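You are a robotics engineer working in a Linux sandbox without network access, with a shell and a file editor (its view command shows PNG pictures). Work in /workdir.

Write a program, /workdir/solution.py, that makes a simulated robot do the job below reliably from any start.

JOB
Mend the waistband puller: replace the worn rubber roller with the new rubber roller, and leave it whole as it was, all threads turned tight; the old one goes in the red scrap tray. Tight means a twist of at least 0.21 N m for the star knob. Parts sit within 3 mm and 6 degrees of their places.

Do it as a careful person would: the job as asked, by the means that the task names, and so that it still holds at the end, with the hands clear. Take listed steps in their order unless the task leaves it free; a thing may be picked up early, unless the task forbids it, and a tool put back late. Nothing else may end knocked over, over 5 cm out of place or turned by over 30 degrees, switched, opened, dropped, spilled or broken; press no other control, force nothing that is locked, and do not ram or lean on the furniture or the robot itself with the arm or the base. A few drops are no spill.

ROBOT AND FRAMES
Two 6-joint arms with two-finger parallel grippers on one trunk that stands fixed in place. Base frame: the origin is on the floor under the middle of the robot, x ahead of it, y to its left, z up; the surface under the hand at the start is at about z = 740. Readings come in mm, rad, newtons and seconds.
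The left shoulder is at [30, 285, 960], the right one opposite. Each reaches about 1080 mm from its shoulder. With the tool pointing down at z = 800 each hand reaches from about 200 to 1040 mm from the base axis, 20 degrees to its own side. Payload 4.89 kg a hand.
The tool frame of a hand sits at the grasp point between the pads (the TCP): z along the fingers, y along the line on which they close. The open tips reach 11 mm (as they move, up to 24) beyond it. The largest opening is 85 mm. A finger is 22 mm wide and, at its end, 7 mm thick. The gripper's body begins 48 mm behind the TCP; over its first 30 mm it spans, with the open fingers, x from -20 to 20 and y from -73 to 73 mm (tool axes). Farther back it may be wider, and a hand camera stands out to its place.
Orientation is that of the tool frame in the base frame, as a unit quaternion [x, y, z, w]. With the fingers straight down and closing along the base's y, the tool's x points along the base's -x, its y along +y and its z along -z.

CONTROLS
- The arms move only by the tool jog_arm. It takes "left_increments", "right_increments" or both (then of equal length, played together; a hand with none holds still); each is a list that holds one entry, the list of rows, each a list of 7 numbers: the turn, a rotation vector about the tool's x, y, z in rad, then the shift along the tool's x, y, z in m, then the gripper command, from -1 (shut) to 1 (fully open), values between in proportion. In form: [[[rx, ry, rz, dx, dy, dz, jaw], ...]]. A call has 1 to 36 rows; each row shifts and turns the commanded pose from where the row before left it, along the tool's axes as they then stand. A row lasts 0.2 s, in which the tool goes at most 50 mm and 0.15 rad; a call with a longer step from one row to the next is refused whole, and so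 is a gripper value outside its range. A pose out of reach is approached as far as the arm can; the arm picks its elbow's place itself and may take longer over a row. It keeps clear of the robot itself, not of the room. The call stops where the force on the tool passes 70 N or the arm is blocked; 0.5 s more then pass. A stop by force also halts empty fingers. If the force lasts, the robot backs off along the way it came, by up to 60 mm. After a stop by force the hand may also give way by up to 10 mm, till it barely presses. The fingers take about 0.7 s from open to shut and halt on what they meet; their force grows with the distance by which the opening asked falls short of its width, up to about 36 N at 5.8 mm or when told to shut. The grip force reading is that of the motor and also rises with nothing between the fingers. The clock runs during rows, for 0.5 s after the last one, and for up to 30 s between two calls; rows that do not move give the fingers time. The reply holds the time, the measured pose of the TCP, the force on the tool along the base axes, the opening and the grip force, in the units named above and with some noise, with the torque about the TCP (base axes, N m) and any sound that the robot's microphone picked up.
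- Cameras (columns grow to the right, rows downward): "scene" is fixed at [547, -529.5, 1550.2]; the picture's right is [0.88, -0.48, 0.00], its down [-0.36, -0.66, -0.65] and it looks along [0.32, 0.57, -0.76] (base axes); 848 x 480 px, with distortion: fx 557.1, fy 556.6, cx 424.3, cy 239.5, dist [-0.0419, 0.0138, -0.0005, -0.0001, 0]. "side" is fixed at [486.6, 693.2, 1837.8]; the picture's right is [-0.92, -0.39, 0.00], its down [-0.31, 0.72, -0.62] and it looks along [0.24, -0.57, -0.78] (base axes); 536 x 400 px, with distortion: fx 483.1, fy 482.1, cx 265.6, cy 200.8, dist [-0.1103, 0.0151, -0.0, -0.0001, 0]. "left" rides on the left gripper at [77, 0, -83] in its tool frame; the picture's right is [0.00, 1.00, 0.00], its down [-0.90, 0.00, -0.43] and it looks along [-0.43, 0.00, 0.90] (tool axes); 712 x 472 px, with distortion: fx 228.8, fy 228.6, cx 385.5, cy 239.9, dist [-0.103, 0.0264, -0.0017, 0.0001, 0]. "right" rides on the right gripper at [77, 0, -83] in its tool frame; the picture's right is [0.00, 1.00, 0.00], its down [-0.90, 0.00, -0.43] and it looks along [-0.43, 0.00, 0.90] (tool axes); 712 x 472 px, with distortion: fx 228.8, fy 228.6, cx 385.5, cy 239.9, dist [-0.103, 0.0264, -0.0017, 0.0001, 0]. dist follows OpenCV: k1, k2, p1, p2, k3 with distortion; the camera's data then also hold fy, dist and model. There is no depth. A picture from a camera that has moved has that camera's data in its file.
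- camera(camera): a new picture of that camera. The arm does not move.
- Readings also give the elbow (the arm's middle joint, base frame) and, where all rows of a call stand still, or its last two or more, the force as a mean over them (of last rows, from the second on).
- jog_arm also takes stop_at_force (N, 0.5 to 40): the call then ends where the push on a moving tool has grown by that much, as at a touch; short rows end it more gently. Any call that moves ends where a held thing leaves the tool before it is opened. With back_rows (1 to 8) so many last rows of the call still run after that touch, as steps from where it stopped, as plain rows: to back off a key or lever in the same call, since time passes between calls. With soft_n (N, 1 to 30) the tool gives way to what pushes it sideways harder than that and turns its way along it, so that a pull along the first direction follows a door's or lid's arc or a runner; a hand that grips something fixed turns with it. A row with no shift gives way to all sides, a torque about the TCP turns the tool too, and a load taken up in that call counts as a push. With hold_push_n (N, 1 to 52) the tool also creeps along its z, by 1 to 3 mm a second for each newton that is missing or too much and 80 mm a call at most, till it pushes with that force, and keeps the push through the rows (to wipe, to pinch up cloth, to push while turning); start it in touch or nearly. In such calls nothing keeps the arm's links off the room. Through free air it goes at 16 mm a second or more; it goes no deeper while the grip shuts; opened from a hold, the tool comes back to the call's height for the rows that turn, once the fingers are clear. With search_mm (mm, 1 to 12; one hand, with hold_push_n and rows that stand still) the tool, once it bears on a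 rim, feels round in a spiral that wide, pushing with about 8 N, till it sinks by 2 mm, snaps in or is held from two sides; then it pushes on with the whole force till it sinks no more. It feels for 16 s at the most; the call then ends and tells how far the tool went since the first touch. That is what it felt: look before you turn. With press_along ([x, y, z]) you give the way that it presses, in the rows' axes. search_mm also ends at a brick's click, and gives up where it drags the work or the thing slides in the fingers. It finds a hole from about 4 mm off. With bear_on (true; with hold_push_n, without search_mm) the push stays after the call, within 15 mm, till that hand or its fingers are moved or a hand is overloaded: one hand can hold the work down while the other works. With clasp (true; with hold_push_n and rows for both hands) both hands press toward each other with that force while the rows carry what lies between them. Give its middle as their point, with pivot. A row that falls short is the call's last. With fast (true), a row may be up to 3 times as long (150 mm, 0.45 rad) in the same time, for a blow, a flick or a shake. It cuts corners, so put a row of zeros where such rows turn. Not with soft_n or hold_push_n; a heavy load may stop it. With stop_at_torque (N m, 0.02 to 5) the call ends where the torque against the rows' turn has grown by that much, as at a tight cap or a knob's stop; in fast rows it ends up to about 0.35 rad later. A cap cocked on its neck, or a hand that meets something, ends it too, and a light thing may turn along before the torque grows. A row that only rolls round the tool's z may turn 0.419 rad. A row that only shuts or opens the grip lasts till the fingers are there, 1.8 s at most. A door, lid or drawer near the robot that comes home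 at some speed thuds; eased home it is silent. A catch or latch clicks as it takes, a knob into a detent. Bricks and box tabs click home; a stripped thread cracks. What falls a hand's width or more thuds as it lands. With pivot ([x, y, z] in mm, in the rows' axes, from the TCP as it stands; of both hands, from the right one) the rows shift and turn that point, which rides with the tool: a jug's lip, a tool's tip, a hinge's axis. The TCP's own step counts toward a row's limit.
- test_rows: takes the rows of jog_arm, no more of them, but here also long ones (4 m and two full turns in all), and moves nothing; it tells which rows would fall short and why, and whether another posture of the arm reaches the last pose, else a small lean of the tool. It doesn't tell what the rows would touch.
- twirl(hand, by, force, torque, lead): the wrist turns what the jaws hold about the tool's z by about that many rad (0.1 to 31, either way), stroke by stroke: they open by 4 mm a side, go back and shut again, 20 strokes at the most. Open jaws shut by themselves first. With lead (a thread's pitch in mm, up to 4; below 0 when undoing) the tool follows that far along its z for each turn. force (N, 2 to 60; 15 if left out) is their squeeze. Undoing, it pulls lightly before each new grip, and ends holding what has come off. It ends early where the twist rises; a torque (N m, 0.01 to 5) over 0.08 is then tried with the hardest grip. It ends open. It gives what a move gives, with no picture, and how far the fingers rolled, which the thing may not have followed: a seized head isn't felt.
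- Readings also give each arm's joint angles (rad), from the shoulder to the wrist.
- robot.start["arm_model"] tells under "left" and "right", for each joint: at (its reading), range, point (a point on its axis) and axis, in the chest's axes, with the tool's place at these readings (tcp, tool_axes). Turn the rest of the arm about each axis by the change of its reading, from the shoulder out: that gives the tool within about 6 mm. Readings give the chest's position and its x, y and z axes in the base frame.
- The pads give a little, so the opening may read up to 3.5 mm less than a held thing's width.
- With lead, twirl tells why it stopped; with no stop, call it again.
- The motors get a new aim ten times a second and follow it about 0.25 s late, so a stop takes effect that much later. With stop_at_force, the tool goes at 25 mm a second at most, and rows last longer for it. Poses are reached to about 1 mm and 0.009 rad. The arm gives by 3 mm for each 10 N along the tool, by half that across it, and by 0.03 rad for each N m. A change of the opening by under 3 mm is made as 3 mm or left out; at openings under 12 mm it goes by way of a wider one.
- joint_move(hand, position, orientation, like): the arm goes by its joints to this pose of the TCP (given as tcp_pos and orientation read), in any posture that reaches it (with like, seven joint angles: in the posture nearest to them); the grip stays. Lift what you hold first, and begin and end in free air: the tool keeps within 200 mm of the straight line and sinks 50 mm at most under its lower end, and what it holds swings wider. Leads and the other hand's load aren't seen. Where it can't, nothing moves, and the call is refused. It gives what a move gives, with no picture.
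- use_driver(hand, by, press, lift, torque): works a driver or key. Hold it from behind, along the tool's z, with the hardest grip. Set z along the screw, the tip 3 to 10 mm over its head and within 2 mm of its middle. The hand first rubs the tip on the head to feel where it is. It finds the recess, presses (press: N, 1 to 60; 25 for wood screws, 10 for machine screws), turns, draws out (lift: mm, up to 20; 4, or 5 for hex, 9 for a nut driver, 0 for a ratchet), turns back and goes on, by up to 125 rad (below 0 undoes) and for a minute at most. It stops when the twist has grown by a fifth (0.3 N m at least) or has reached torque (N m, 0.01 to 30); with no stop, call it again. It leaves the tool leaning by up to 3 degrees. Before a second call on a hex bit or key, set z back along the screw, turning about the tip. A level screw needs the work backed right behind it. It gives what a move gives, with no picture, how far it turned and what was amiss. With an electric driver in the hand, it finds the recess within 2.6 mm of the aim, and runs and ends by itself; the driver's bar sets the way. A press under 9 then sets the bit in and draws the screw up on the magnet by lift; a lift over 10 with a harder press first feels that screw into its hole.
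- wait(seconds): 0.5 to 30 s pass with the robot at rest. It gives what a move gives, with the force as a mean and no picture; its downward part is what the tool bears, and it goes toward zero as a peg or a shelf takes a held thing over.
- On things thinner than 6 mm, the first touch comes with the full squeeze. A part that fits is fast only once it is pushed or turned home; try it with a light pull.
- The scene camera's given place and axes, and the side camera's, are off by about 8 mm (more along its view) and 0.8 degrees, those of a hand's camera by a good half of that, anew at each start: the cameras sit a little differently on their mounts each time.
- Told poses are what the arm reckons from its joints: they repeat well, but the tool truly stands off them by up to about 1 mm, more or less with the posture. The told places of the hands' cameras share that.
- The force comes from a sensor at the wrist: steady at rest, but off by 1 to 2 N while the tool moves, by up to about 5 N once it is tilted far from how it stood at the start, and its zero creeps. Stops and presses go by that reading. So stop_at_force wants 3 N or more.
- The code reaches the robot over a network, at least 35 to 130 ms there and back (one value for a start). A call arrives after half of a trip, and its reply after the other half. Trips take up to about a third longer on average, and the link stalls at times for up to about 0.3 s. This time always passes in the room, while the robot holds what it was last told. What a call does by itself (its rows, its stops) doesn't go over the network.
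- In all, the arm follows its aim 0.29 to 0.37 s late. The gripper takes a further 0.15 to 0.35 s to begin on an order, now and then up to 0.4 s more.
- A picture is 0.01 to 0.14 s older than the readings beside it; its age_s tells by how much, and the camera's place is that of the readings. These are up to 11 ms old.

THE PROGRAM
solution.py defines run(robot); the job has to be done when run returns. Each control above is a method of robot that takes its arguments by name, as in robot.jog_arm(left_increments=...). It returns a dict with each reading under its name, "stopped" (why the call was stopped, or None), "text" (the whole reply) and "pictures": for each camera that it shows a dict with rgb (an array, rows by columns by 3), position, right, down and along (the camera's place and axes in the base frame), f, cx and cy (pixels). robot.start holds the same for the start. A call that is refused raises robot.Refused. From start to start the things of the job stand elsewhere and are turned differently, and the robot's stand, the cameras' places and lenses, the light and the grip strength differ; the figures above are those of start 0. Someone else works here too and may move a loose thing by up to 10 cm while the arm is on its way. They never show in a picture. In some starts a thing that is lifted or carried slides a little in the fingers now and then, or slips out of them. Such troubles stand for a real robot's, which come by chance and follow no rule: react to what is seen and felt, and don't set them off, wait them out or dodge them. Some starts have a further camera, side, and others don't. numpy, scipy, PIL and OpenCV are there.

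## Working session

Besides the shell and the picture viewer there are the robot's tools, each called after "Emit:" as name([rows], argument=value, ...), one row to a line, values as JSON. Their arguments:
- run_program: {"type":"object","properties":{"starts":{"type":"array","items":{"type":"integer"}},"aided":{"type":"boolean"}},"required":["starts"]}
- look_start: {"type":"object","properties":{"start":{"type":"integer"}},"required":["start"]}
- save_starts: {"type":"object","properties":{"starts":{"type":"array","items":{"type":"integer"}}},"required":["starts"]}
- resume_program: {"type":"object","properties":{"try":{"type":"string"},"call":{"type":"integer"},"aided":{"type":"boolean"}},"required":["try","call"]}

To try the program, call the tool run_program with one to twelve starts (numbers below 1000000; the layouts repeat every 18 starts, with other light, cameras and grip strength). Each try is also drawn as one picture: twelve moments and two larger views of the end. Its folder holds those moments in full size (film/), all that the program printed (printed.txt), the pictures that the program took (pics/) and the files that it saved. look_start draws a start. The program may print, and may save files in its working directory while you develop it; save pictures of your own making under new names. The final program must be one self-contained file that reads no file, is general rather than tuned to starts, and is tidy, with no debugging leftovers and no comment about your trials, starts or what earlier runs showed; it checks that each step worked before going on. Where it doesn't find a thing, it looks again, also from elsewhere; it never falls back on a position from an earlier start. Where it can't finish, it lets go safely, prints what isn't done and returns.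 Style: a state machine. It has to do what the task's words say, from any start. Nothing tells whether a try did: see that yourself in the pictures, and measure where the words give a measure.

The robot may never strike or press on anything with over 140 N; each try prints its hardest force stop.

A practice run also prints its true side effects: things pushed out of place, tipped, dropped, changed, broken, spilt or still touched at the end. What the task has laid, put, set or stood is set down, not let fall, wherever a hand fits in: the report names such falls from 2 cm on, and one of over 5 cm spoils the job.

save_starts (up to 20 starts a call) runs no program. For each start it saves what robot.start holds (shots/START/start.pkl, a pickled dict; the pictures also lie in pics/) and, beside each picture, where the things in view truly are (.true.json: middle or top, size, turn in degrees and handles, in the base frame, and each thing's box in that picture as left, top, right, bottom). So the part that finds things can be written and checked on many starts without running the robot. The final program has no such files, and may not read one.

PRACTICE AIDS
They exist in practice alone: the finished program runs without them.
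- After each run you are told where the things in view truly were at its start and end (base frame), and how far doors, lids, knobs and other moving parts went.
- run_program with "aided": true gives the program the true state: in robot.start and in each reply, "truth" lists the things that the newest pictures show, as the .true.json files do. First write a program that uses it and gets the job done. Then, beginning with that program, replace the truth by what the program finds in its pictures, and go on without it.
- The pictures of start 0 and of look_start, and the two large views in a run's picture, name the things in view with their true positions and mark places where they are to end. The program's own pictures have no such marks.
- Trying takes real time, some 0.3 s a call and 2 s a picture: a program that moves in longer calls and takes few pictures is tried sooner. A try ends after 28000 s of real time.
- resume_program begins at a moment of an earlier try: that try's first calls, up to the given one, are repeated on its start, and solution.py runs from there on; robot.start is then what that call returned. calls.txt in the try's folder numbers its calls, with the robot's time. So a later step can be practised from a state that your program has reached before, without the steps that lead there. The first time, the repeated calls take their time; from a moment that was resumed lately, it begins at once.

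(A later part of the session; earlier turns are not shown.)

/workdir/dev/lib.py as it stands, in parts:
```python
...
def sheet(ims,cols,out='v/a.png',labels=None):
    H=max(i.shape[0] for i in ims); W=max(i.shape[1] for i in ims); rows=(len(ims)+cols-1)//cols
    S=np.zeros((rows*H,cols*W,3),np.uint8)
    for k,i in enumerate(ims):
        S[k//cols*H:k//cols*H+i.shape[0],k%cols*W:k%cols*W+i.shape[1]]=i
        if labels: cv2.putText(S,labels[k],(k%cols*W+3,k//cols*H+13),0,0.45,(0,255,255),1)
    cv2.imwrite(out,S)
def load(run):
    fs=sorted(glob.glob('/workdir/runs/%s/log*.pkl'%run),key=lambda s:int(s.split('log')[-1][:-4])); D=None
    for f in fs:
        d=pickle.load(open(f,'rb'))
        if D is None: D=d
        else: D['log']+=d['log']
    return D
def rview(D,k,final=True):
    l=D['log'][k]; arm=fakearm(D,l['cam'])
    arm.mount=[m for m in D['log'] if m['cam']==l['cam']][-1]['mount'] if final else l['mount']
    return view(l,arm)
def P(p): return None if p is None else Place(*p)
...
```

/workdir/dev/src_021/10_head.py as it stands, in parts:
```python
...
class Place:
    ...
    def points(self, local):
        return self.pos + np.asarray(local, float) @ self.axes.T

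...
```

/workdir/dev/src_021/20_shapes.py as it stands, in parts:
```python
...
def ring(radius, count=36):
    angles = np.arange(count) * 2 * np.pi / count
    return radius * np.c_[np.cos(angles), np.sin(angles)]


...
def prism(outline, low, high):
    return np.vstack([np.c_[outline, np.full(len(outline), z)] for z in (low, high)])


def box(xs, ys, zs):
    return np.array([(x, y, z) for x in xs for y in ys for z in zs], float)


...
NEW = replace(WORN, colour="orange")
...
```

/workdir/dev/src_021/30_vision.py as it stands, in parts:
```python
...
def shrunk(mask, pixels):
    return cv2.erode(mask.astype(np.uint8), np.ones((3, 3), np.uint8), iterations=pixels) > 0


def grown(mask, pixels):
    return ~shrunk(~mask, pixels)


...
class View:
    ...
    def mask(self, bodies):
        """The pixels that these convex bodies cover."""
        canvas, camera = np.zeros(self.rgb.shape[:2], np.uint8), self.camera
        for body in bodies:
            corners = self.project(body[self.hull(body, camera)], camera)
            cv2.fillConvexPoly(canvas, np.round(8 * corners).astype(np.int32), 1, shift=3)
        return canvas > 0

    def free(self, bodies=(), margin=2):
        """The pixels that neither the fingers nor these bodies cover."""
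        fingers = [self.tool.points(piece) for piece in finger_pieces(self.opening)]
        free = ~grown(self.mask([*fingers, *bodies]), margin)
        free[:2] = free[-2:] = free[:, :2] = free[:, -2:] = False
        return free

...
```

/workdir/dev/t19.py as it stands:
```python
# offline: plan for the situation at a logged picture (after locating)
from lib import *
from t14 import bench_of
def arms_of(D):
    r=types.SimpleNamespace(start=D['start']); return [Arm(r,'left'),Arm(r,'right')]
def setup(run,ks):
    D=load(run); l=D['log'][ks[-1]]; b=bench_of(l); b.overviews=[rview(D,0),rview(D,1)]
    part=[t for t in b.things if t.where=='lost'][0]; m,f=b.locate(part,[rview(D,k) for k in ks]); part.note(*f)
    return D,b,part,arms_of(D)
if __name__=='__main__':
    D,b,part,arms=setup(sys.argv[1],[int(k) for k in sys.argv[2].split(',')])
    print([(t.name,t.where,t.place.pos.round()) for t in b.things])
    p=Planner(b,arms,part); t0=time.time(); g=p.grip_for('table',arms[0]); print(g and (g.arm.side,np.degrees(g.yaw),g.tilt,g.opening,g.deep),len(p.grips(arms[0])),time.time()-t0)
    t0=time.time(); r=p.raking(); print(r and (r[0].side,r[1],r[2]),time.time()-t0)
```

View /workdir/v/a.png

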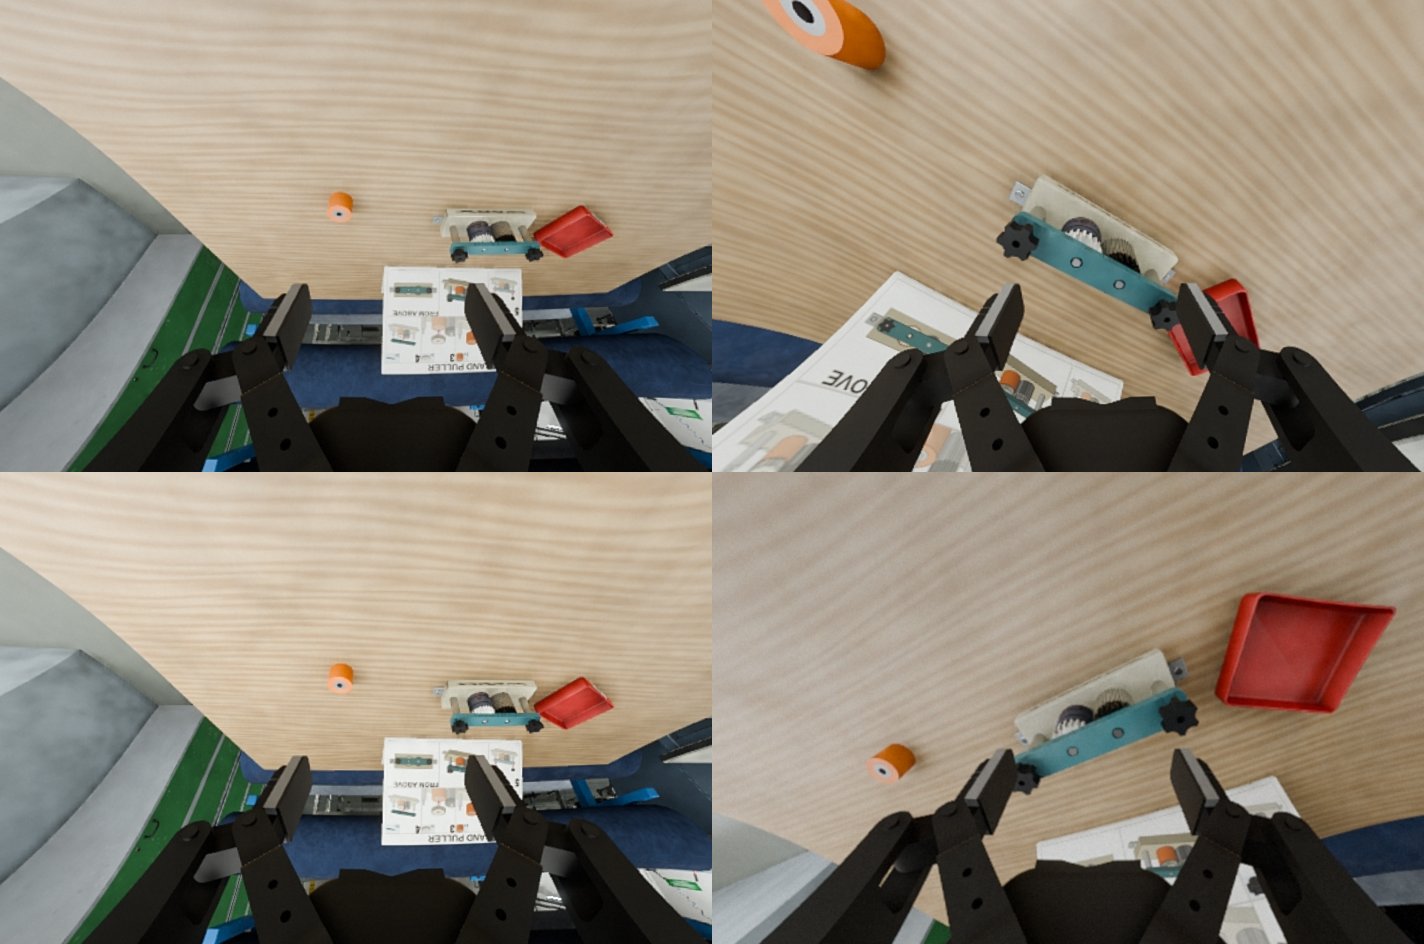

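```bash
cd /workdir && cat dev/sol.py dev/t22.py; cat dev/t21.py; cat dev/t20.py | head -50; ls runs | tr '\n' ' '
```

```text
"""Mend the waistband puller: swap its worn rubber roller for the new one.

The puller is taken apart from the top (two star knobs, bearing plate, nylon gear, worn roller)
and put together again in the reverse order. Every part goes through the same states:

    choose -> plan -> approach -> take -> [unscrew] -> lift -> carry
           -> set_down or insert -> [screw -> test_tight] -> release -> verify

A state that finds something amiss raises Trouble; the machine then frees the hand, searches for
the part and plans anew. A part that has fallen is picked up as it lies and stood on the table first.
Lengths are in mm, angles in rad, forces in N, all in the base frame.
"""
from dataclasses import dataclass, replace
from functools import cache, cached_property
from itertools import product

import cv2
import numpy as np
from scipy.optimize import least_squares
from scipy.spatial.transform import Rotation

UP = np.array([0.0, 0.0, 1.0])
TABLE_GUESS = 740.0

# The puller: distances from its middle along the plate, and heights over the table.
SHAFT_AT, STUD_AT = 23.5, 77.0
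BASE_TOP, ROLLER_TOP, POST_TOP, PLATE_TOP, KNOB_TOP = 24.0, 60.0, 73.0, 83.0, 102.0
SHAFT_TOP, STUD_TOP = 83.5, 93.0
THREAD_PITCH, THREAD_TURNS = 1.0, 6.0
TIGHTEN_TO = 0.32  # N m, half as much again as counts as tight

TRAVEL_HEIGHT = 142.0  # of the TCP over the table, so that a held part clears the knobs
EMPTY_SPEED, LOADED_SPEED = 160.0, 60.0  # mm/s


class Trouble(Exception):
    """A step did not work out as it should."""


def turn(vector):
    return Rotation.from_rotvec(vector).as_matrix()


def about_z(angle):
    c, s = np.cos(angle), np.sin(angle)
    return np.array([[c, -s, 0.0], [s, c, 0.0], [0.0, 0.0, 1.0]])


def about_y(angle):
    c, s = np.cos(angle), np.sin(angle)
    return np.array([[c, 0.0, s], [0.0, 1.0, 0.0], [-s, 0.0, c]])


def onto(direction, other):
    """The least turn that brings one direction onto the other."""
    axis = np.cross(direction, other)
    sine = np.linalg.norm(axis)
    return turn(axis * np.arctan2(sine, np.dot(direction, other)) / max(sine, 1e-9))


def wrap(angle, period=2 * np.pi):
    return (angle + period / 2) % period - period / 2


def heading(vector):
    return float(np.arctan2(vector[1], vector[0]))


def apart(a, b):
    """The distance between two points as seen from above."""
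    return float(np.hypot(a[0] - b[0], a[1] - b[1]))


@dataclass(frozen=True)
class Place:
    """Where a thing is: its middle and its axes (as columns)."""
    pos: np.ndarray
    axes: np.ndarray

    @staticmethod
    def level(pos, yaw):
        return Place(np.array(pos, float), about_z(yaw))

    @property
    def yaw(self):
        return wrap(heading(self.axes[:, 1]) - np.pi / 2)

    @property
    def lean(self):
        return float(np.arccos(np.clip(self.axes[2, 2], -1, 1)))

    def points(self, local):
        return self.pos + np.asarray(local, float) @ self.axes.T

    def then(self, local):
        """The place that is given relative to this one."""
        return Place(self.points(local.pos), self.axes @ local.axes)

    def shifted(self, shift):
        return Place(self.pos + shift, self.axes)

    def flipped(self):
        return Place(self.pos, self.axes @ about_y(np.pi))

    def spun_like(self, other, period):
        """The same place, turned about its own z by whole periods so as to be most like the other."""
        if not period:
            return self
        spin = heading(other.axes[:, 0] @ self.axes)
        return Place(self.pos, self.axes @ about_z(spin - wrap(spin, period)))

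    def local(self, other):
        """The other place, relative to this one."""
        return Place((other.pos - self.pos) @ self.axes, self.axes.T @ other.axes)


@dataclass(frozen=True)
class Pose:
    """A hand pose with a level closing line. The camera faces yaw; the fingers lean that way by tilt."""
    pos: np.ndarray
    yaw: float = 0.0
    tilt: float = 0.0

    @property
    def place(self):
        return Place(self.pos, about_z(self.yaw) @ about_y(np.pi - self.tilt))

    def shifted(self, shift):
        return replace(self, pos=self.pos + shift)

    def at_height(self, z):
        return self.shifted(UP * (z - self.pos[2]))

    def is_over(self, other):
        """Whether this pose is much like the other, but for its height."""
        return (apart(self.pos, other.pos) < 12 and abs(wrap(self.yaw - other.yaw)) < 0.3
                and abs(self.tilt - other.tilt) < 0.1)

    def toward(self, other, share):
        return Pose(self.pos + share * (other.pos - self.pos), self.yaw + share * (other.yaw - self.yaw),
                    self.tilt + share * (other.tilt - self.tilt))


# ------------------------------------------------------------------------------------------ shapes

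def ring(radius, count=36):
    angles = np.arange(count) * 2 * np.pi / count
    return radius * np.c_[np.cos(angles), np.sin(angles)]


def oblong(length, width, corner):
    arcs = ring(corner, 16)
    return np.vstack([arcs + (sx * (length / 2 - corner), sy * (width / 2 - corner))
                      for sx in (-1, 1) for sy in (-1, 1)])


def prism(outline, low, high):
    return np.vstack([np.c_[outline, np.full(len(outline), z)] for z in (low, high)])


def box(xs, ys, zs):
    return np.array([(x, y, z) for x in xs for y in ys for z in zs], float)


def spokes(count, root, root_width, tip, tip_width, low, high):
    """A star with an even count of points, as bars through its middle."""
    bar = np.array([(sx * r, sy * w / 2) for r, w in ((root, root_width), (tip, tip_width))
                    for sx in (-1, 1) for sy in (-1, 1)])
    return [prism(bar, low, high) @ about_z(k * 2 * np.pi / count).T for k in range(count // 2)]


@dataclass(frozen=True, eq=False)
class Kind:
    """A sort of thing. Its own frame lies in its middle, with z up and x along its length."""
    colour: str
    length: float
    width: float
    height: float
    pieces: list             # convex bodies that make up its outline
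    holes: tuple = ()        # (x, radius) of the discs on its faces that are not of its colour
    period: float = 0.0      # the turn about z after which it looks the same; 0 if it is round
    tips_over: float = 0.0   # how far over its foot the fingertips end when they grip it

    @property
    def can_lie(self):
        """Whether it stays on its side."""
        return self.height > self.width / 2

    @cached_property
    def corners(self):
        return np.vstack(self.pieces)


KNOB = Kind("black", 31, 31, 19, [prism(ring(11.5), -3.5, 9.5), prism(ring(7.5), -9.5, -3.5)]
            + spokes(6, 10, 8.5, 15.4, 3.75, -3.5, 9.5), period=np.pi / 3, tips_over=3)
PLATE = Kind("teal", 182, 32, 10,
             [np.vstack([prism(oblong(182, 32, 8), -5, 5), box(np.linspace(-70, 70, 11), (-16, 16), (-5, 5))])],
             holes=((-STUD_AT, 3.8), (-SHAFT_AT, 5.5), (SHAFT_AT, 5.5), (STUD_AT, 3.8)), period=np.pi, tips_over=1.8)
GEAR = Kind("white", 46, 46, 12, [prism(ring(20.5), -6, 6)] + spokes(22, 20, 3.6, 23, 2, -6, 6),
            holes=((0, 5.3),), period=np.pi / 11, tips_over=2)
WORN = Kind("black", 46, 46, 36, [prism(ring(23), -18, 18)], holes=((0, 12),), tips_over=7)
NEW = replace(WORN, colour="orange")
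TRAY = Kind("red", 150, 120, 30, [prism(oblong(149, 119, 5), -15, 14.5)], period=np.pi)
TRAY_FLOOR = 4.0

# The instruction card leans back; its frame lies at half its height over the middle of its front foot.
CARD_RUN, CARD_DEPTH = 134.0, 193.0
CARD_MARGIN = 60.0  # its pictures begin at about this height
CARD = Kind("white", 420, 420, 265, [np.array([(CARD_RUN * up, side, 265 * (up - 0.5)) for up in np.linspace(0, 1, 12)
                                               for side in np.linspace(-210, 210, 15)])])

# What stays of the puller when it is stripped, in its frame: x points from the steel roller to the rubber one.
FRAME = [("cream", box((-95, 95), (-35, 35), (0, BASE_TOP))),
         ("black", prism(ring(23) - (SHAFT_AT, 0), BASE_TOP, POST_TOP)),
         *[(colour, box((sign * 95, sign * 114), (-12, 12), (0, 8)))  # steel feet, which may look either way
           for sign in (-1, 1) for colour in ("black", "white")],
         *[("white", body) for sign in (-1, 1) for body in (
             prism(ring(8) + (sign * STUD_AT, 0), BASE_TOP, POST_TOP),
             prism(ring(3) + (sign * STUD_AT, 0), POST_TOP, STUD_TOP),
             prism(ring(5) + (sign * SHAFT_AT, 0), BASE_TOP, SHAFT_TOP))]]


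def tip_reach(opening):
    """How far the fingertips reach beyond the TCP; they swing on 57.5 mm links."""
    return np.sqrt(57.5 ** 2 - (opening / 2 - 5.5) ** 2) - 33


def finger_pieces(opening):
    """The two fingers and their links as convex bodies in the tool frame."""
    pad, tip = opening / 2, tip_reach(opening)
    one = [box((-11, 11), (pad, pad + 7), (tip - 38, tip)),
           np.vstack([box((-8, 8), (pad, pad + 10), (tip - 6,)), box((-8, 8), (pad, pad + 16), (tip - 18, tip - 38))]),
           np.vstack([box((-19, 19), (pad - 1, pad + 13), (tip - 40,)), box((-19, 19), (5, 21), (-85,))]),
           box((-14, 14), (pad, pad + 30), (tip - 58, tip - 44)),
           np.vstack([box((-14, 14), (pad + 19, pad + 32), (tip - 45,)), box((-14, 14), (25, 73), (-80,))])]
    return one + [piece * (1, -1, 1) for piece in one] + [box((-20, 20), (-25, 25), (-90, -50))]


@cache
def hand_points(opening):
    """Points on the hand's outside, in the tool frame, close enough together to check clearances."""
    pad, tip = opening / 2, tip_reach(opening)
    finger = np.vstack([box(np.linspace(-11, 11, 5), (pad, pad + 7), (tip,)),
                        box((-11, 0, 11), (pad, pad + 10), np.arange(tip - 36, tip, 8)),
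                        box((-19, -10, 0, 10, 19), np.linspace(pad, pad + 32, 5), (tip - 42,)),
                        box((-20, -7, 7, 20), np.arange(3, 74, 10), (-48,)),
                        box((-20, 20), np.arange(3, 74, 10), (-62, -76))])
    wrist = [np.c_[ring(np.interp(back, (88, 140, 200), (40, 44, 60)), 20), np.full(20, -back)]
             for back in (*range(88, 210, 12), 250, 290)]
    camera = box(np.arange(45, 106, 6), np.arange(-15, 16, 6), (-77,))
    connector = box((-60, -50, -40), (-16, -8, 0, 8, 16), (-78,))
    their_ends = box((-60, 105), (-16, -5, 5, 16), (-90, -102, -114, -126))
    return np.vstack([finger, finger * (1, -1, 1), *wrist, camera, connector, their_ends])


def column(place, length, width, top, corner=0.0, shift=(0, 0)):
    """An obstacle that stands on the table, with a rounded oblong for its footprint."""
    return (*place.points((*shift, 0))[:2], place.yaw, length / 2 - corner, width / 2 - corner, corner, top)


def clearance(points, columns):
    """The least room between the points and the columns; a millimetre above one counts as six beside it."""
    x, y, yaw, half_length, half_width, corner, top = np.array(columns).T
    dx, dy = points[:, :1] - x, points[:, 1:2] - y
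    u = np.abs(dx * np.cos(yaw) + dy * np.sin(yaw)) - half_length
    v = np.abs(dy * np.cos(yaw) - dx * np.sin(yaw)) - half_width
    beside = np.hypot(np.maximum(u, 0), np.maximum(v, 0)) + np.minimum(np.maximum(u, v), 0) - corner
    return float(np.maximum(beside, 6 * (points[:, 2:] - top)).min())


# ------------------------------------------------------------------------------------------ vision

def ramp(values, none, full):
    return np.clip((values - none) / (full - none), 0, 1)


def sample(image, pixels):
    pixels = pixels.astype(np.float32)
    return cv2.remap(image, pixels[..., 0], pixels[..., 1], cv2.INTER_LINEAR, borderMode=cv2.BORDER_REPLICATE)


def shrunk(mask, pixels):
    return cv2.erode(mask.astype(np.uint8), np.ones((3, 3), np.uint8), iterations=pixels) > 0


def grown(mask, pixels):
    return ~shrunk(~mask, pixels)


def white_point(rgb):
    """The colour of the palest things in a picture."""
    smooth = cv2.GaussianBlur(rgb.astype(np.float32), (0, 0), 1)
    palest = smooth.min(axis=2)
    return np.median(smooth[palest >= np.percentile(palest, 99)], axis=0)


def camera_of(picture):
    return Place(np.array(picture["position"], float), np.array([picture[k] for k in ("right", "down", "along")]).T)


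def nudged(place, change):
    return place.then(Place(change[:3], turn(change[3:])))


class View:
    """A hand camera's picture, rid of its distortion and colour cast, and where it was taken."""

    def __init__(self, picture, arm):
        self.arm, self.told = arm, camera_of(picture)
        self.tool = self.told.then(arm.tool_from_camera)
        self.focus = np.array([picture["f"], picture.get("fy", picture["f"])])
        self.middle = np.array([picture["cx"], picture["cy"]])
        lens = np.array([[self.focus[0], 0, self.middle[0]], [0, self.focus[1], self.middle[1]], [0, 0, 1]])
        rgb = cv2.undistort(picture["rgb"], lens, np.array(picture.get("dist", np.zeros(5)), float))
        self.rgb = cv2.GaussianBlur((rgb / arm.white).astype(np.float32), (0, 0), 0.7)
        self.opening = arm.opening

        red, green, blue = np.moveaxis(self.rgb, 2, 0) + 0.02
        bright = self.rgb.max(axis=2)
        warmth, redness, yellowness = 1 - blue / red, 1 - green / red, (green - blue) / np.maximum(red - blue, 0.05)
        teal = (np.maximum(ramp(red / green, 0.88, 0.76), ramp(green - red, 0.06, 0.1))
                * ramp(green, 0.08, 0.14) * ramp(abs(blue / green - 1.03), 0.3, 0.2))
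        wood = ramp(warmth, 0.06, 0.12) * ramp(redness, 0.31, 0.25) * ramp(bright, 0.25, 0.4)
        warmth_of_wood = float(np.clip(np.average(warmth, weights=wood + 1e-6), 0.15, 0.45))
        self.colours = {
            "teal": teal,
            "wood": wood,
            "orange": ramp(redness, 0.23, 0.31) * ramp(yellowness, 0.2, 0.3) * ramp(red, 0.25, 0.4),
            "red": ramp(redness, 0.26, 0.4) * ramp(yellowness, 0.3, 0.2) * ramp(red, 0.12, 0.22),
            "white": ramp(abs(warmth) / warmth_of_wood, 0.42, 0.26) * ramp(bright, 0.45, 0.6),
            "black": (1 - teal) * np.maximum(ramp(bright, 0.52, 0.36) * ramp(red - blue, 0.14, 0.08),
                                             ramp(bright, 0.7, 0.58) * ramp(red - blue, 0.04, 0.01))}

    @property
    def camera(self):
        return nudged(self.told, self.arm.mount)

    def project(self, points, camera=None):
        camera = camera or self.camera
        local = (points - camera.pos) @ camera.axes
        return self.middle + self.focus * local[:, :2] / np.maximum(local[:, 2:], 5.0)

    def on_level(self, pixels, z):
        """Where the rays of these pixels come down to that height."""
        camera = self.camera
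        rays = np.c_[(pixels - self.middle) / self.focus, np.ones(len(pixels))] @ camera.axes.T
        return camera.pos + rays * (z - camera.pos[2]) / np.minimum(rays[:, 2:], -0.05)

    def hull(self, body, camera):
        """The corners of a convex body that make its outline, in their order round it."""
        ahead = np.flatnonzero((body - camera.pos) @ camera.axes[:, 2] > 5)
< truncated lines 352-1567 >
... 5))
        if arm.feel(pose.pos[2]):
            if arm.height > pose.pos[2] + 3:
                raise Trouble(f"something is in the way of the fingers at the {part.name}")
            arm.feel(arm.height + 1)
        arm.set_opening(0)
        if not self.holds():
            raise Trouble(f"the fingers missed the {part.name}")
        part.where, part.vouched = "hand", False
        self.bench.missed.clear()
        self.settle_hold()
        if seated and not part.gauge:
            for same in (part, self.bench.new) if part is self.bench.worn else (part,):
                same.seat, same.gauge = Place.level((*part.place.pos[:2], part.seat.pos[2]), part.place.yaw), arm
        if seated and part.kind is KNOB:
            return self.screw if self.goal == "seat" and self.is_down() else self.unscrew
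        return self.lift

    def holds(self):
        return self.arm.read("grip_force") > 10 and abs(self.arm.opening - self.grip.span) < 6

    def is_down(self):
        return self.part.place.pos[2] < self.part.seat.pos[2] + 3.5

    def settle_hold(self):
        """Looks how a part sits that was just gripped; the pads have drawn it into their middle and square to them."""
        part, hold = self.part, self.arm.place.local(self.part.place)
        line = hold.axes[:, 1 if part.kind is PLATE else 2]
        square = (0, 1, 0) if abs(line[1]) > 0.6 else (1, 0, 1)
        self.hold = right_way_up(part.kind, Place(hold.pos * (1, 0, 1), onto(line, line * square) @ hold.axes))
        view = self.arm.look()
        sharp, hold = fit_hold(view, part.kind, self.hold, ASKEW if self.awry else SETTLED)
        if sharp > 0.5:
            self.hold = hold
        part.place = view.tool.then(self.hold)

    def track_hold(self, view):
        """Looks whether the part has slid between the pads. Tells whether it could be made out."""
        kind = self.part.kind
        _, sharp = view.shows(kind, view.tool.then(self.hold), view.free(margin=3))
        for spread in (SUNK, ASKEW):
            if sharp < 0.8:
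                sharper, hold = fit_hold(view, kind, self.hold, spread, sinks=range(-6, 25, 2))
                if sharper > max(sharp + 0.2, 0.55):
                    sharp, self.hold = sharper, hold
        self.part.place = view.tool.then(self.hold)
        return sharp > 0.35

    def unscrew(self):
        """Runs the knob off its stud; lifting it then shows whether it is free."""
        arm, rolled = self.arm, 0.0
        for _ in range(8):
            more, why = arm.twirl(by=-31, force=30, lead=-THREAD_PITCH)
            rolled += more
            if "come off" in why or rolled > 2 * np.pi * (THREAD_TURNS + 3):
                break
        arm.set_opening(0)
        return self.lift

    def lift(self):
        """Draws the part straight up, off its pin or off the table."""
        if not self.holds():
            raise Trouble(f"the {self.part.name} is not between the fingers")
        if self.arm.feel(self.travel_height, force=15 if self.part.kind is KNOB else 40):
            raise Trouble(f"the {self.part.name} does not come free")
        return self.carry

    def carry(self):
        """Brings the part over its goal, and works out the hand's pose there from how it then sits in the fingers."""
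        bench, arm, part, looked = self.bench, self.arm, self.part, False
        for _ in range(6):
            if not self.holds():
                raise Trouble(f"the {part.name} has slipped out")
            _, self.put_pose = Planner(bench, self.arms, part).put(self.grip, self.hold, self.goal)
            if not self.put_pose:
                self.goal = "table"
            elif looked and arm.pose.is_over(self.put_pose):
                return self.insert if self.goal == "seat" else self.set_down
            else:
                self.travel(arm, self.put_pose.at_height(self.travel_height))
                looked = self.holds()
                if looked:
                    self.look_ahead()
        raise Trouble(f"there is no place to put the {part.name}")

    def look_ahead(self):
        """Checks the hold and the goal. If either is in doubt, the part goes on the table for now."""
        bench, tray, view = self.bench, self.bench.tray, self.arm.look()
        if not self.track_hold(view) and self.goal == "seat":
            self.goal = "table"
        if self.goal == "tray" and not (bench.confirm(tray, view, "table", tray.place) or bench.spot(tray, [view])):
            tray.where, self.goal = "lost", "table"
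        bench.notice(view, tray if self.goal == "tray" else None)

    def set_down(self):
        """Lowers the part until the table or the tray takes its weight."""
        arm, pose = self.arm, self.put_pose
        arm.go(pose.at_height(self.travel_height - 5))
        touched = arm.feel(pose.pos[2] - 10, force=4)
        if not self.holds():
            raise Trouble(f"the {self.part.name} has slipped out")
        if arm.height > pose.pos[2] + 4:
            self.track_hold(arm.look())
            foot = self.part.place.points(self.part.kind.corners)[:, 2].min()
            if foot > self.bench.table + TRAY_FLOOR + 4:
                self.bench.blocked.append(self.part.place.pos)
                raise Trouble(f"something is in the way under the {self.part.name}")
        if not touched:
            raise Trouble(f"there is nothing under the {self.part.name}")
        return self.release

    def insert(self):
        """Lowers the part onto its pin. Where it lands on the pin's top, it feels round for the way in."""
        arm, part = self.arm, self.part
        goal = self.put_pose.place.then(self.hold)
        arm.go(self.put_pose.shifted(UP * (part.pin_top + 10 - goal.pos[2] + part.kind.height / 2)), speed=50)
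        for push in (10, 14, 25, None):
            arm.feel(self.put_pose.pos[2] - 3, force=6)
            if not self.holds():
                raise Trouble(f"the {part.name} has slipped out")
            self.track_hold(arm.look())
            if apart(part.place.pos, goal.pos) < 5 and abs(part.place.pos[2] - goal.pos[2]) < 2.2:
                return self.screw if part.kind is KNOB else self.release
            if push:
                arm.find_hole(push, 4)
        raise Trouble(f"the {part.name} did not go home on its pin")

    def screw(self):
        """Runs the knob down until it is tight."""
        for _ in range(6):
            _, why = self.arm.twirl(by=31, force=30, lead=THREAD_PITCH, torque=TIGHTEN_TO)
            if "rose to the torque" in why:
                return self.test_tight
        raise Trouble(f"the {self.part.name} does not draw tight")

    def test_tight(self):
        """Tries the knob once more: it has to bear the twist without turning, and to be down on the plate."""
        rolled, why = self.arm.twirl(by=31, force=30, lead=THREAD_PITCH, torque=TIGHTEN_TO)
        if rolled > 0.5 or "rose to the torque" not in why:
            return self.screw
        self.track_hold(self.arm.look())
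        if not self.is_down():
            print(f"test_tight: the {self.part.name} has jammed on its way down")
            self.troubles += 1
            return self.unscrew
        return self.release

    def release(self):
        arm, part = self.arm, self.part
        part.where, part.place, self.hold = "lost", arm.place.then(self.hold), None
        part.fitted = self.goal == "seat"
        arm.set_opening(self.grip.opening)
        arm.take_aim()
        if arm.feel(self.travel_height, force=10):
            raise Trouble("the hand is caught on something")
        return self.verify

    def verify(self):
        """Looks whether the part stands where it was put. One that had fallen is left to a search from all sides."""
        bench, part = self.bench, self.part
        self.arm.set_opening(85)
        if not self.awry:
            expected = part.seat if self.goal == "seat" else bench.resting(part.kind, part.place, self.goal)
            bench.confirm(part, self.arm.look(), self.goal, expected)
        return self.choose

    # ---- when something is amiss, and at the end

    def recover(self):
        """Frees the hand. A part that it still holds is tried once more, then put on the table, and at last let go."""
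        for arm in self.arms:
            arm.take_aim()
        if not self.bench.overviews:
            return self.gauge if self.far_views else self.survey
        if self.hold:
            self.misses += 1
            if self.misses < 4 and self.holds() and not self.arm.feel(self.travel_height, force=15):
                if self.misses > 1:
                    self.goal, self.awry = "table", True
                return self.carry
        self.let_go()
        return self.choose

    def let_go(self):
        """Sets what the hand holds down on whatever is under it, and lifts the hand clear."""
        arm, part = self.arm, self.part
        if self.hold:
            if self.holds():
                arm.feel(self.bench.table, force=4)
            part.where, part.place, self.hold = "lost", arm.place.then(self.hold), None
        if self.grip and arm.opening < self.grip.opening:
            arm.set_opening(self.grip.opening)
        if arm.height < self.travel_height - 1:
            arm.feel(self.travel_height, force=15)

    def inspect(self):
        """A last look at the scrap tray, which has been out of sight for a while."""
        bench = self.bench
        view = self.look_from(*(self.tours(bench.tray.place) + [self.lookouts()])[0][0])
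        for thing in (bench.tray, bench.worn):
            if not bench.confirm(thing, view, thing.where, thing.place):
                thing.where = "lost"
        self.inspected = True
        return self.choose

    def finish(self):
        for arm in self.arms:
            self.travel_alone(arm, arm.home)
        print("Done: the new roller is in, both knobs are tight, and the worn roller is in the scrap tray.")

    def give_up(self):
        """Says what is left, lets go safely and draws the arms back."""
        left = [f"fit the {part.name}" for part in self.bench.unfitted()]
        if self.bench.worn.where != "tray":
            left.insert(0, "put the worn roller in the scrap tray")
        print("Not done:", ", ".join(left) or "the last check")
        self.let_go()
        for arm in self.arms:
            self.travel_alone(arm, arm.home)


def run(robot):
    Job(robot).work()
# offline: all locate calls of runs, against the truth
from lib import *
from t14 import bench_of,TN
from cases import cases
for run in sys.argv[1:]:
    D=load(run); prev=None
    for ks,line in cases(run):
        l=D['log'][ks[-1]]; b=bench_of(l); part=[t for t in b.things if t.where=='lost'][0]
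        old=line.split(' true')[0][7+len(part.name):]
        if 'lean 90/3' in old or 'lean 90/2' in old: continue
        t0=time.time(); m,f=b.locate(part,[rview(D,k) for k in ks])
        if not f: print(run,ks[0],part.name,'none |',old); continue
        T=[t for k in ks for t in D['log'][k]['truth'] if t['name']==TN.get(part.name,part.name) and 'centre' in t]
        t=min(T,key=lambda t:apart(t['centre'],f[1].pos)) if T else None
        err=np.linalg.norm(t['centre']-f[1].pos) if t else -1
        print(run[-7:],ks[0],part.name[:5],'%.2f'%m,f[0],'lean %.0f'%np.degrees(f[1].lean),'err %.0f tilt %s'%(err,t and t['tilt']),'|',' '.join(old.split()[:2]),old.split()[-1],flush=True)
# offline: chains of righting plans over a sweep
from lib import *
from t14 import bench_of
from t19 import arms_of
D=load(sys.argv[1]); k=int(sys.argv[2]); arms=arms_of(D)
rng=np.random.default_rng(int(sys.argv[3])); ov=[rview(D,0),rview(D,1)]
for n in range(int(sys.argv[4])):
    b=bench_of(D['log'][k]); b.overviews=ov
    for t in b.things:
        if t.where in('lost','hand'): t.where='lost'
    part=b.knobs[0] if n%4<3 else b.new; lean=[0.72,np.pi/2,np.pi,np.pi/2][n%4]; z=[12,15.5,9.5,23][n%4]; c=rng.uniform(-np.pi,np.pi)
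    while True:
        pos=np.array([rng.uniform(480,1000),rng.uniform(-350,350),b.table+z]); pl=Place(pos,about_z(c)@about_y(lean))
        if clearance(pl.points(part.kind.corners),b.obstacles(part))>0: break
    part.note('astray' if lean<1 else 'table',pl)
    out='%s %s %.0f/%.0f'%(part.name[:3],pos[:2].round(),np.degrees(lean),np.degrees(c)); t0=time.time()
    for step in range(5):
        p=Planner(b,arms,part); g=p.grip_for('table',arms[0])
        if not g: out+=' NO GRIP rake %s'%bool(p.raking()); break
        hold=right_way_up(part.kind,g.pose(part).place.local(part.place)); e,pose=p.put(g,hold,'table'); end=pose.place.then(hold)
        out+=' > %s %.1f%s %.1f =%.0f'%(g.arm.side[0],g.tilt,'E' if g.span!=part.kind.width else '',pose.tilt,np.degrees(end.lean))
        part.note('table',b.resting(part.kind,end,'table'))
        if not part.is_awry: break
    else: out+=' LOOP'
    print(out,'cpu %.0f'%(time.time()-t0),flush=True)
# offline: calibration of the first pictures of a run
from lib import *
def cal(run,ks=range(10),table=740.6,show=False):
    D=load(run); out=[]
    arms={s:fakearm(D,s) for s in('left','right')}
    views=[view(D['log'][k],arms[D['log'][k]['cam']]) for k in ks]
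    m,pl=best(find(v,PLATE,740+POST_TOP,v.free()) for v in views[:2]); puller=Place.level((*pl.pos[:2],740),pl.yaw); ims=[];lab=[]
    for z in (740,table):
      for s in ('right','left'):
        vs=[v for v in views if v.arm.side==s]; g=Place.level((*puller.pos[:2],z),puller.yaw)
        r=calibrate(vs,g); ok=r is not None
        if ok: puller=r
        plate=puller.then(Place.level((0,0,PLATE_TOP-5),0)); knobs=[puller.then(Place.level((x,0,KNOB_TOP-9.5),0)).points(p) for x in(-77,77) for p in KNOB.pieces]
        ms=[v.match(PLATE,plate,v.free(knobs)) for v in vs]
        out.append('%s%s %s'%(s[0],'' if ok else ' FAIL',' '.join('%d'%(100*m) for m in ms)))
        if z==table:
            for v,m in zip(vs,ms): ims.append(draw(v,[(PLATE,plate)],'auto',3,size=300)); lab.append('%s %.2f'%(s,m))
    print(run,' | '.join(out),puller.pos.round(1))
    if show: sheet(ims,5,labels=lab)
if __name__=='__main__':
    for r in sys.argv[1:]: cal(r,show=len(sys.argv)==2)
002_start2 003_start2 004_start2 005_start2 006_start2 007_start2 008_start2 009_start2 010_start0 010_start3 011_start0 011_start3 012_start1 012_start10 012_start11 012_start12 012_start13 012_start14 012_start15 012_start17 012_start4 012_start5 012_start6 012_start8 013_start0 013_start2 013_start4 013_start9 014_start0 014_start1 014_start10 014_start3 014_start5 014_start7 014_start8 014_start9 015_start1 015_start13 015_start7 016_start1 016_start12 016_start13 016_start14 016_start17 016_start6 016_start7 016_start8 017_start11 017_start15 017_start2 017_start4 018_start11 018_start15 018_start3 018_start9 019_start15 019_start3 019_start6 019_start9 020_start0 020_start10 020_start13 020_start5 021_start100 021_start101 021_start102 021_start103 021_start104 021_start105 021_start106 021_start107 021_start108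 021_start109 021_start110 021_start111 
```

```bash
cd /workdir && cat dev/lib.py; sed -n 1,25p dev/t14.py
```

```text
import pickle,glob,cv2,numpy as np,sys,types,time
np.set_printoptions(precision=2, suppress=True, linewidth=200)
src=''.join(open(f).read() for f in sorted(glob.glob('/workdir/src/*.py')))
open('/workdir/dev/sol.py','w').write(src)
sys.path.insert(0,'/workdir/dev')
import sol
from sol import *
def files(p='data/01[12]*.pkl'): return sorted(glob.glob(p),key=lambda s:int(s.split('start')[1][:-4]))
def pic(l): return dict(l['pic'],rgb=np.ascontiguousarray(cv2.imdecode(l['png'],1)[...,::-1]))
def fakearm(D,side):
    st=D['start']; tool=Place(np.array(st[side+'_tcp_pos']),Rotation.from_quat(st[side+'_orientation']).as_matrix())
    lo=[l for l in D['log'] if l['cam']==side][0]
    return types.SimpleNamespace(side=side,tool_from_camera=camera_of(st['pictures'][side]).local(tool),white=white_point(pic(lo)['rgb']),mount=np.zeros(6),opening=85.)
def view(l,arm):
    arm.opening=l['opening']; return View(pic(l),arm)
def truths(D):
    T={}
    for l in D['log']:
        for t in l['truth']: T.setdefault(t['name'],t)
    return T
def draw(v,items,crop=None,s=3,free=None,gamma=.8,size=None):
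    im=(np.clip(v.rgb,0,1.1)/1.1)**gamma*255; im=im[...,::-1].astype(np.uint8).copy()
    if free is not None: im[~free]=(im[~free]*.7+(60,0,60)).astype(np.uint8)
    im=cv2.resize(im,None,fx=s,fy=s,interpolation=cv2.INTER_CUBIC); P=[]
    for kind,place in items:
        p,n=v.outline(kind,place); u=v.project(place.points(p)); P.append(u)
        for a in u: cv2.circle(im,tuple(np.round((a+.5)*s-.5).astype(int).tolist()),0 if s<4 else 1,(0,255,0),-1)
    if crop=='auto':
        P=np.vstack(P); c=(P.min(0)+P.max(0))/2; h=max((P.max(0)-P.min(0)).max()/2+12,25)
        M=np.float32([[1,0,-(c[0]-h)*s],[0,1,-(c[1]-h)*s]]); im=cv2.warpAffine(im,M,(int(2*h*s),)*2)
        if size: im=cv2.resize(im,(size,size),interpolation=cv2.INTER_AREA)
    elif crop: im=im[crop[1]*s:crop[3]*s,crop[0]*s:crop[2]*s]
    return im
def sheet(ims,cols,out='v/a.png',labels=None):
    H=max(i.shape[0] for i in ims); W=max(i.shape[1] for i in ims); rows=(len(ims)+cols-1)//cols
    S=np.zeros((rows*H,cols*W,3),np.uint8)
    for k,i in enumerate(ims):
        S[k//cols*H:k//cols*H+i.shape[0],k%cols*W:k%cols*W+i.shape[1]]=i
        if labels: cv2.putText(S,labels[k],(k%cols*W+3,k//cols*H+13),0,0.45,(0,255,255),1)
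    cv2.imwrite(out,S)
def load(run):
    fs=sorted(glob.glob('/workdir/runs/%s/log*.pkl'%run),key=lambda s:int(s.split('log')[-1][:-4])); D=None
    for f in fs:
        d=pickle.load(open(f,'rb'))
        if D is None: D=d
        else: D['log']+=d['log']
    return D
def rview(D,k,final=True):
    l=D['log'][k]; arm=fakearm(D,l['cam'])
    arm.mount=[m for m in D['log'] if m['cam']==l['cam']][-1]['mount'] if final else l['mount']
    return view(l,arm)
def P(p): return None if p is None else Place(*p)
def tr(l,name,near=None):
    T=[t for t in l['truth'] if t['name']==name and 'centre' in t]
    if near is not None and T: return min(T,key=lambda t:apart(t['centre'],near))
    return T[0] if T else None
# offline: confirm / hold tracking on logged pictures
from lib import *
TN={'first star knob':'star knob','second star knob':'star knob','worn roller':'worn rubber roller','new roller':'new rubber roller'}
def bench_of(l):
    b=Bench(); b.table=l['table']; b.set_puller(P(l['puller'])); b.card=P(l['card'])
    for t in b.things:
        w,p,s=l['things'][t.name]; t.where={'loose':'table'}.get(w,w); t.place=P(p); t.seat=P(s)
    return b
if __name__=='__main__':
  for run in sys.argv[1:]:
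    D=load(run); out=[]; seen={}
    for k,l in enumerate(D['log'][:80]):
        if l['tag'] not in('approach','verify'): continue
        key=(l['tag'],l['part'],l['goal']); seen[key]=seen.get(key,0)+1
        if seen[key]>1: continue
        v=rview(D,k); b=bench_of(l); part=[t for t in b.things if t.name==l['part']][0]; t=tr(l,TN.get(part.name,part.name),part.place.pos)
        w=part.where if l['tag']=='approach' else l['goal']; pl=part.seat if w=='seat' else part.place
        free=b.free_pixels(v,part,pl.pos[2],w=='tray'); m,p=best(refine(v,part.kind,s,free) for s in phases(part.kind,pl))
        out.append('%s%s:%d/%.1f'%(part.name[0],w[0].upper(),100*m,apart(p.pos,t['centre'])))
    print(run,' '.join(out))
```

```bash
cd /workdir && cat > dev/t23.py <<'E'
from lib import *
D=load(sys.argv[1]); ims=[]; lab=[]
for k in map(int,sys.argv[3].split(',')):
    v=rview(D,k); a=(np.clip(v.rgb,0,1)*255)[...,::-1].astype(np.uint8); c=cv2.cvtColor((255*v.colours[sys.argv[2]]).astype(np.uint8),cv2.COLOR_GRAY2BGR)
    ims+=[cv2.resize(i,None,fx=.5,fy=.5,interpolation=cv2.INTER_AREA) for i in(a,c)]; lab+=['%d %s'%(k,v.arm.white.round()),'']
sheet(ims,4,labels=lab)
E
PYTHONPATH=dev python3 dev/t23.py 021_start105 orange 1,10,14,20,25,36,38,41
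```

```text
Traceback (most recent call last):
  File "/workdir/dev/t23.py", line 1, in <module>
    from lib import *
  File "/workdir/dev/lib.py", line 1, in <module>
    import pickle,glob,cv2,numpy as np,sys,types,time
ModuleNotFoundError: No module named 'cv2'
```

View /workdir/v/a.png

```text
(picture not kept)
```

```bash
cd /workdir && python3 dev/t23.py 021_start105 orange 1,10,14,20,25,36,38,41
```

```text
(no output)
```

View /workdir/v/a.png

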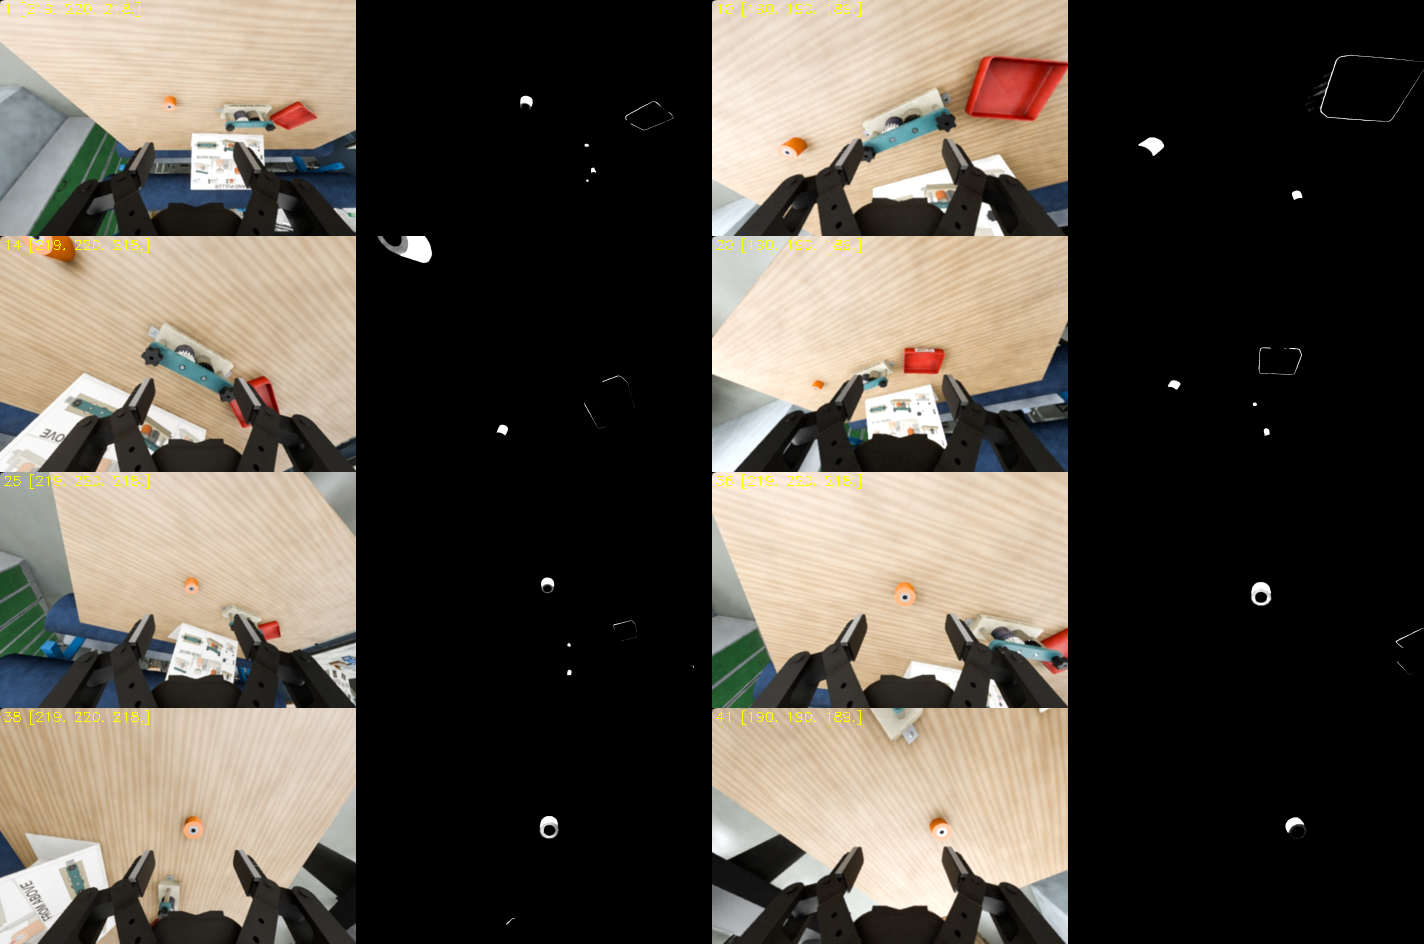

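```bash
cd /workdir && cat > dev/t24.py <<'E'
# colour statistics of the new roller's top against wood
from lib import *
from multiprocessing import Pool
def one(run):
    try: D=load(run)
    except Exception: return None
    if not D or 'things' not in D['log'][0]: return None
    L=D['log']; pl=[l['things']['new roller'] for l in L if l['things']['new roller'][0] in('table','loose')]
    if not pl: return None
    pl=P(pl[0][1]); top=[];wood=[];side=[]
    for k,l in enumerate(L[:62]):
        if l['tag'] not in('survey','gauge','search') : 
            if k>14: break
        v=rview(D,k); fr=v.free()
        hid=[P(L[12]['puller']).points(box((-115,115),(-36,36),(0,105)))]
        fr2=v.free(hid)
        t=shrunk(v.mask([pl.points(prism(ring(22),18,18.01))]),1)&~grown(v.mask([pl.points(prism(ring(13),18,18.01))]),1)&fr2
        sh=v.mask([pl.points(NEW.corners)]); a=grown(sh,14)&~grown(sh,3)&fr2
        if t.sum()>30:
            top.append(np.r_[np.median(v.rgb[t],axis=0),np.median(v.rgb[a],axis=0)]); wood.append(v.rgb[a][::5])
    return run,np.array(top),np.vstack(wood) if wood else None
if __name__=='__main__':
    runs=sorted(r.split('/')[1] for r in glob.glob('runs/0[12]*_start*') if r[5:8]>='016')
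    R=[r for r in Pool(4).map(one,runs) if r and len(r[1])]
    pickle.dump(R,open('data/orange.pkl','wb'))
E
time python3 dev/t24.py; cat > dev/t25.py <<'E'
from lib import *
R=pickle.load(open('data/orange.pkl','rb'))
def F(c):
    r,g,b=(c+.02).T; return np.c_[1-g/r,(g-b)/np.maximum(r-b,.05),r-g,r]
im=np.full((700,1400,3),255,np.uint8)
def put(f,col,rad):
    for a in f:
        cv2.circle(im,(int(a[0]*1400),int(700-a[1]*700)),rad,col,-1) if a[0]<.5 else 0
        cv2.circle(im,(700+int(a[2]*1400),int(700-a[3]*500)),rad,col,-1) if a[2]>0 else 0
for run,t,w in R: put(F(w[::3]),(0,160,0),0)
for run,t,w in R:
    f=F(t[:,:3]); put(f,(0,0,255),2); i=f[:,0].argmin(); print(run,len(t),f[i],F(t[i:i+1,3:])[0])
for k in range(10):
    cv2.line(im,(140*k,0),(140*k,700),(200,200,200)); cv2.line(im,(0,70*k),(700,70*k),(200,200,200)); cv2.line(im,(700,100*k),(1400,100*k),(200,200,200))
cv2.imwrite('v/a.png',im)
E
python3 dev/t25.py | sort -k3 | head -14
```

```text
021_start105 42 [0.21 0.32 0.25 1.2 ] [0.08 0.51 0.08 1.04]
016_start7 11 [0.22 0.33 0.24 1.08] [0.09 0.53 0.09 0.92]
020_start13 27 [0.26 0.4  0.32 1.2 ] [0.11 0.51 0.11 1.04]
021_start101 15 [0.27 0.38 0.33 1.22] [0.08 0.54 0.09 1.01]
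016_start13 8 [0.27 0.4  0.33 1.21] [0.1  0.52 0.11 1.03]
016_start6 11 [0.28 0.43 0.27 0.97] [0.17 0.53 0.14 0.82]
021_start103 8 [0.29 0.38 0.32 1.08] [0.12 0.53 0.11 0.9 ]
021_start106 8 [0.3  0.39 0.29 0.98] [0.1  0.51 0.08 0.83]
021_start108 6 [0.3  0.39 0.31 1.04] [0.1  0.53 0.09 0.87]
018_start11 20 [0.31 0.39 0.33 1.05] [0.09 0.5  0.08 0.86]
017_start2 10 [0.32 0.38 0.33 1.04] [0.1  0.49 0.09 0.85]
017_start11 16 [0.32 0.39 0.36 1.12] [0.09 0.5  0.09 0.9 ]
020_start5 11 [0.33 0.39 0.33 1.02] [0.16 0.53 0.13 0.82]
016_start1 4 [0.33 0.39 0.39 1.17] [0.16 0.54 0.15 0.93]
real	0m27.638s
user	0m48.400s
sys	0m3.403s
```

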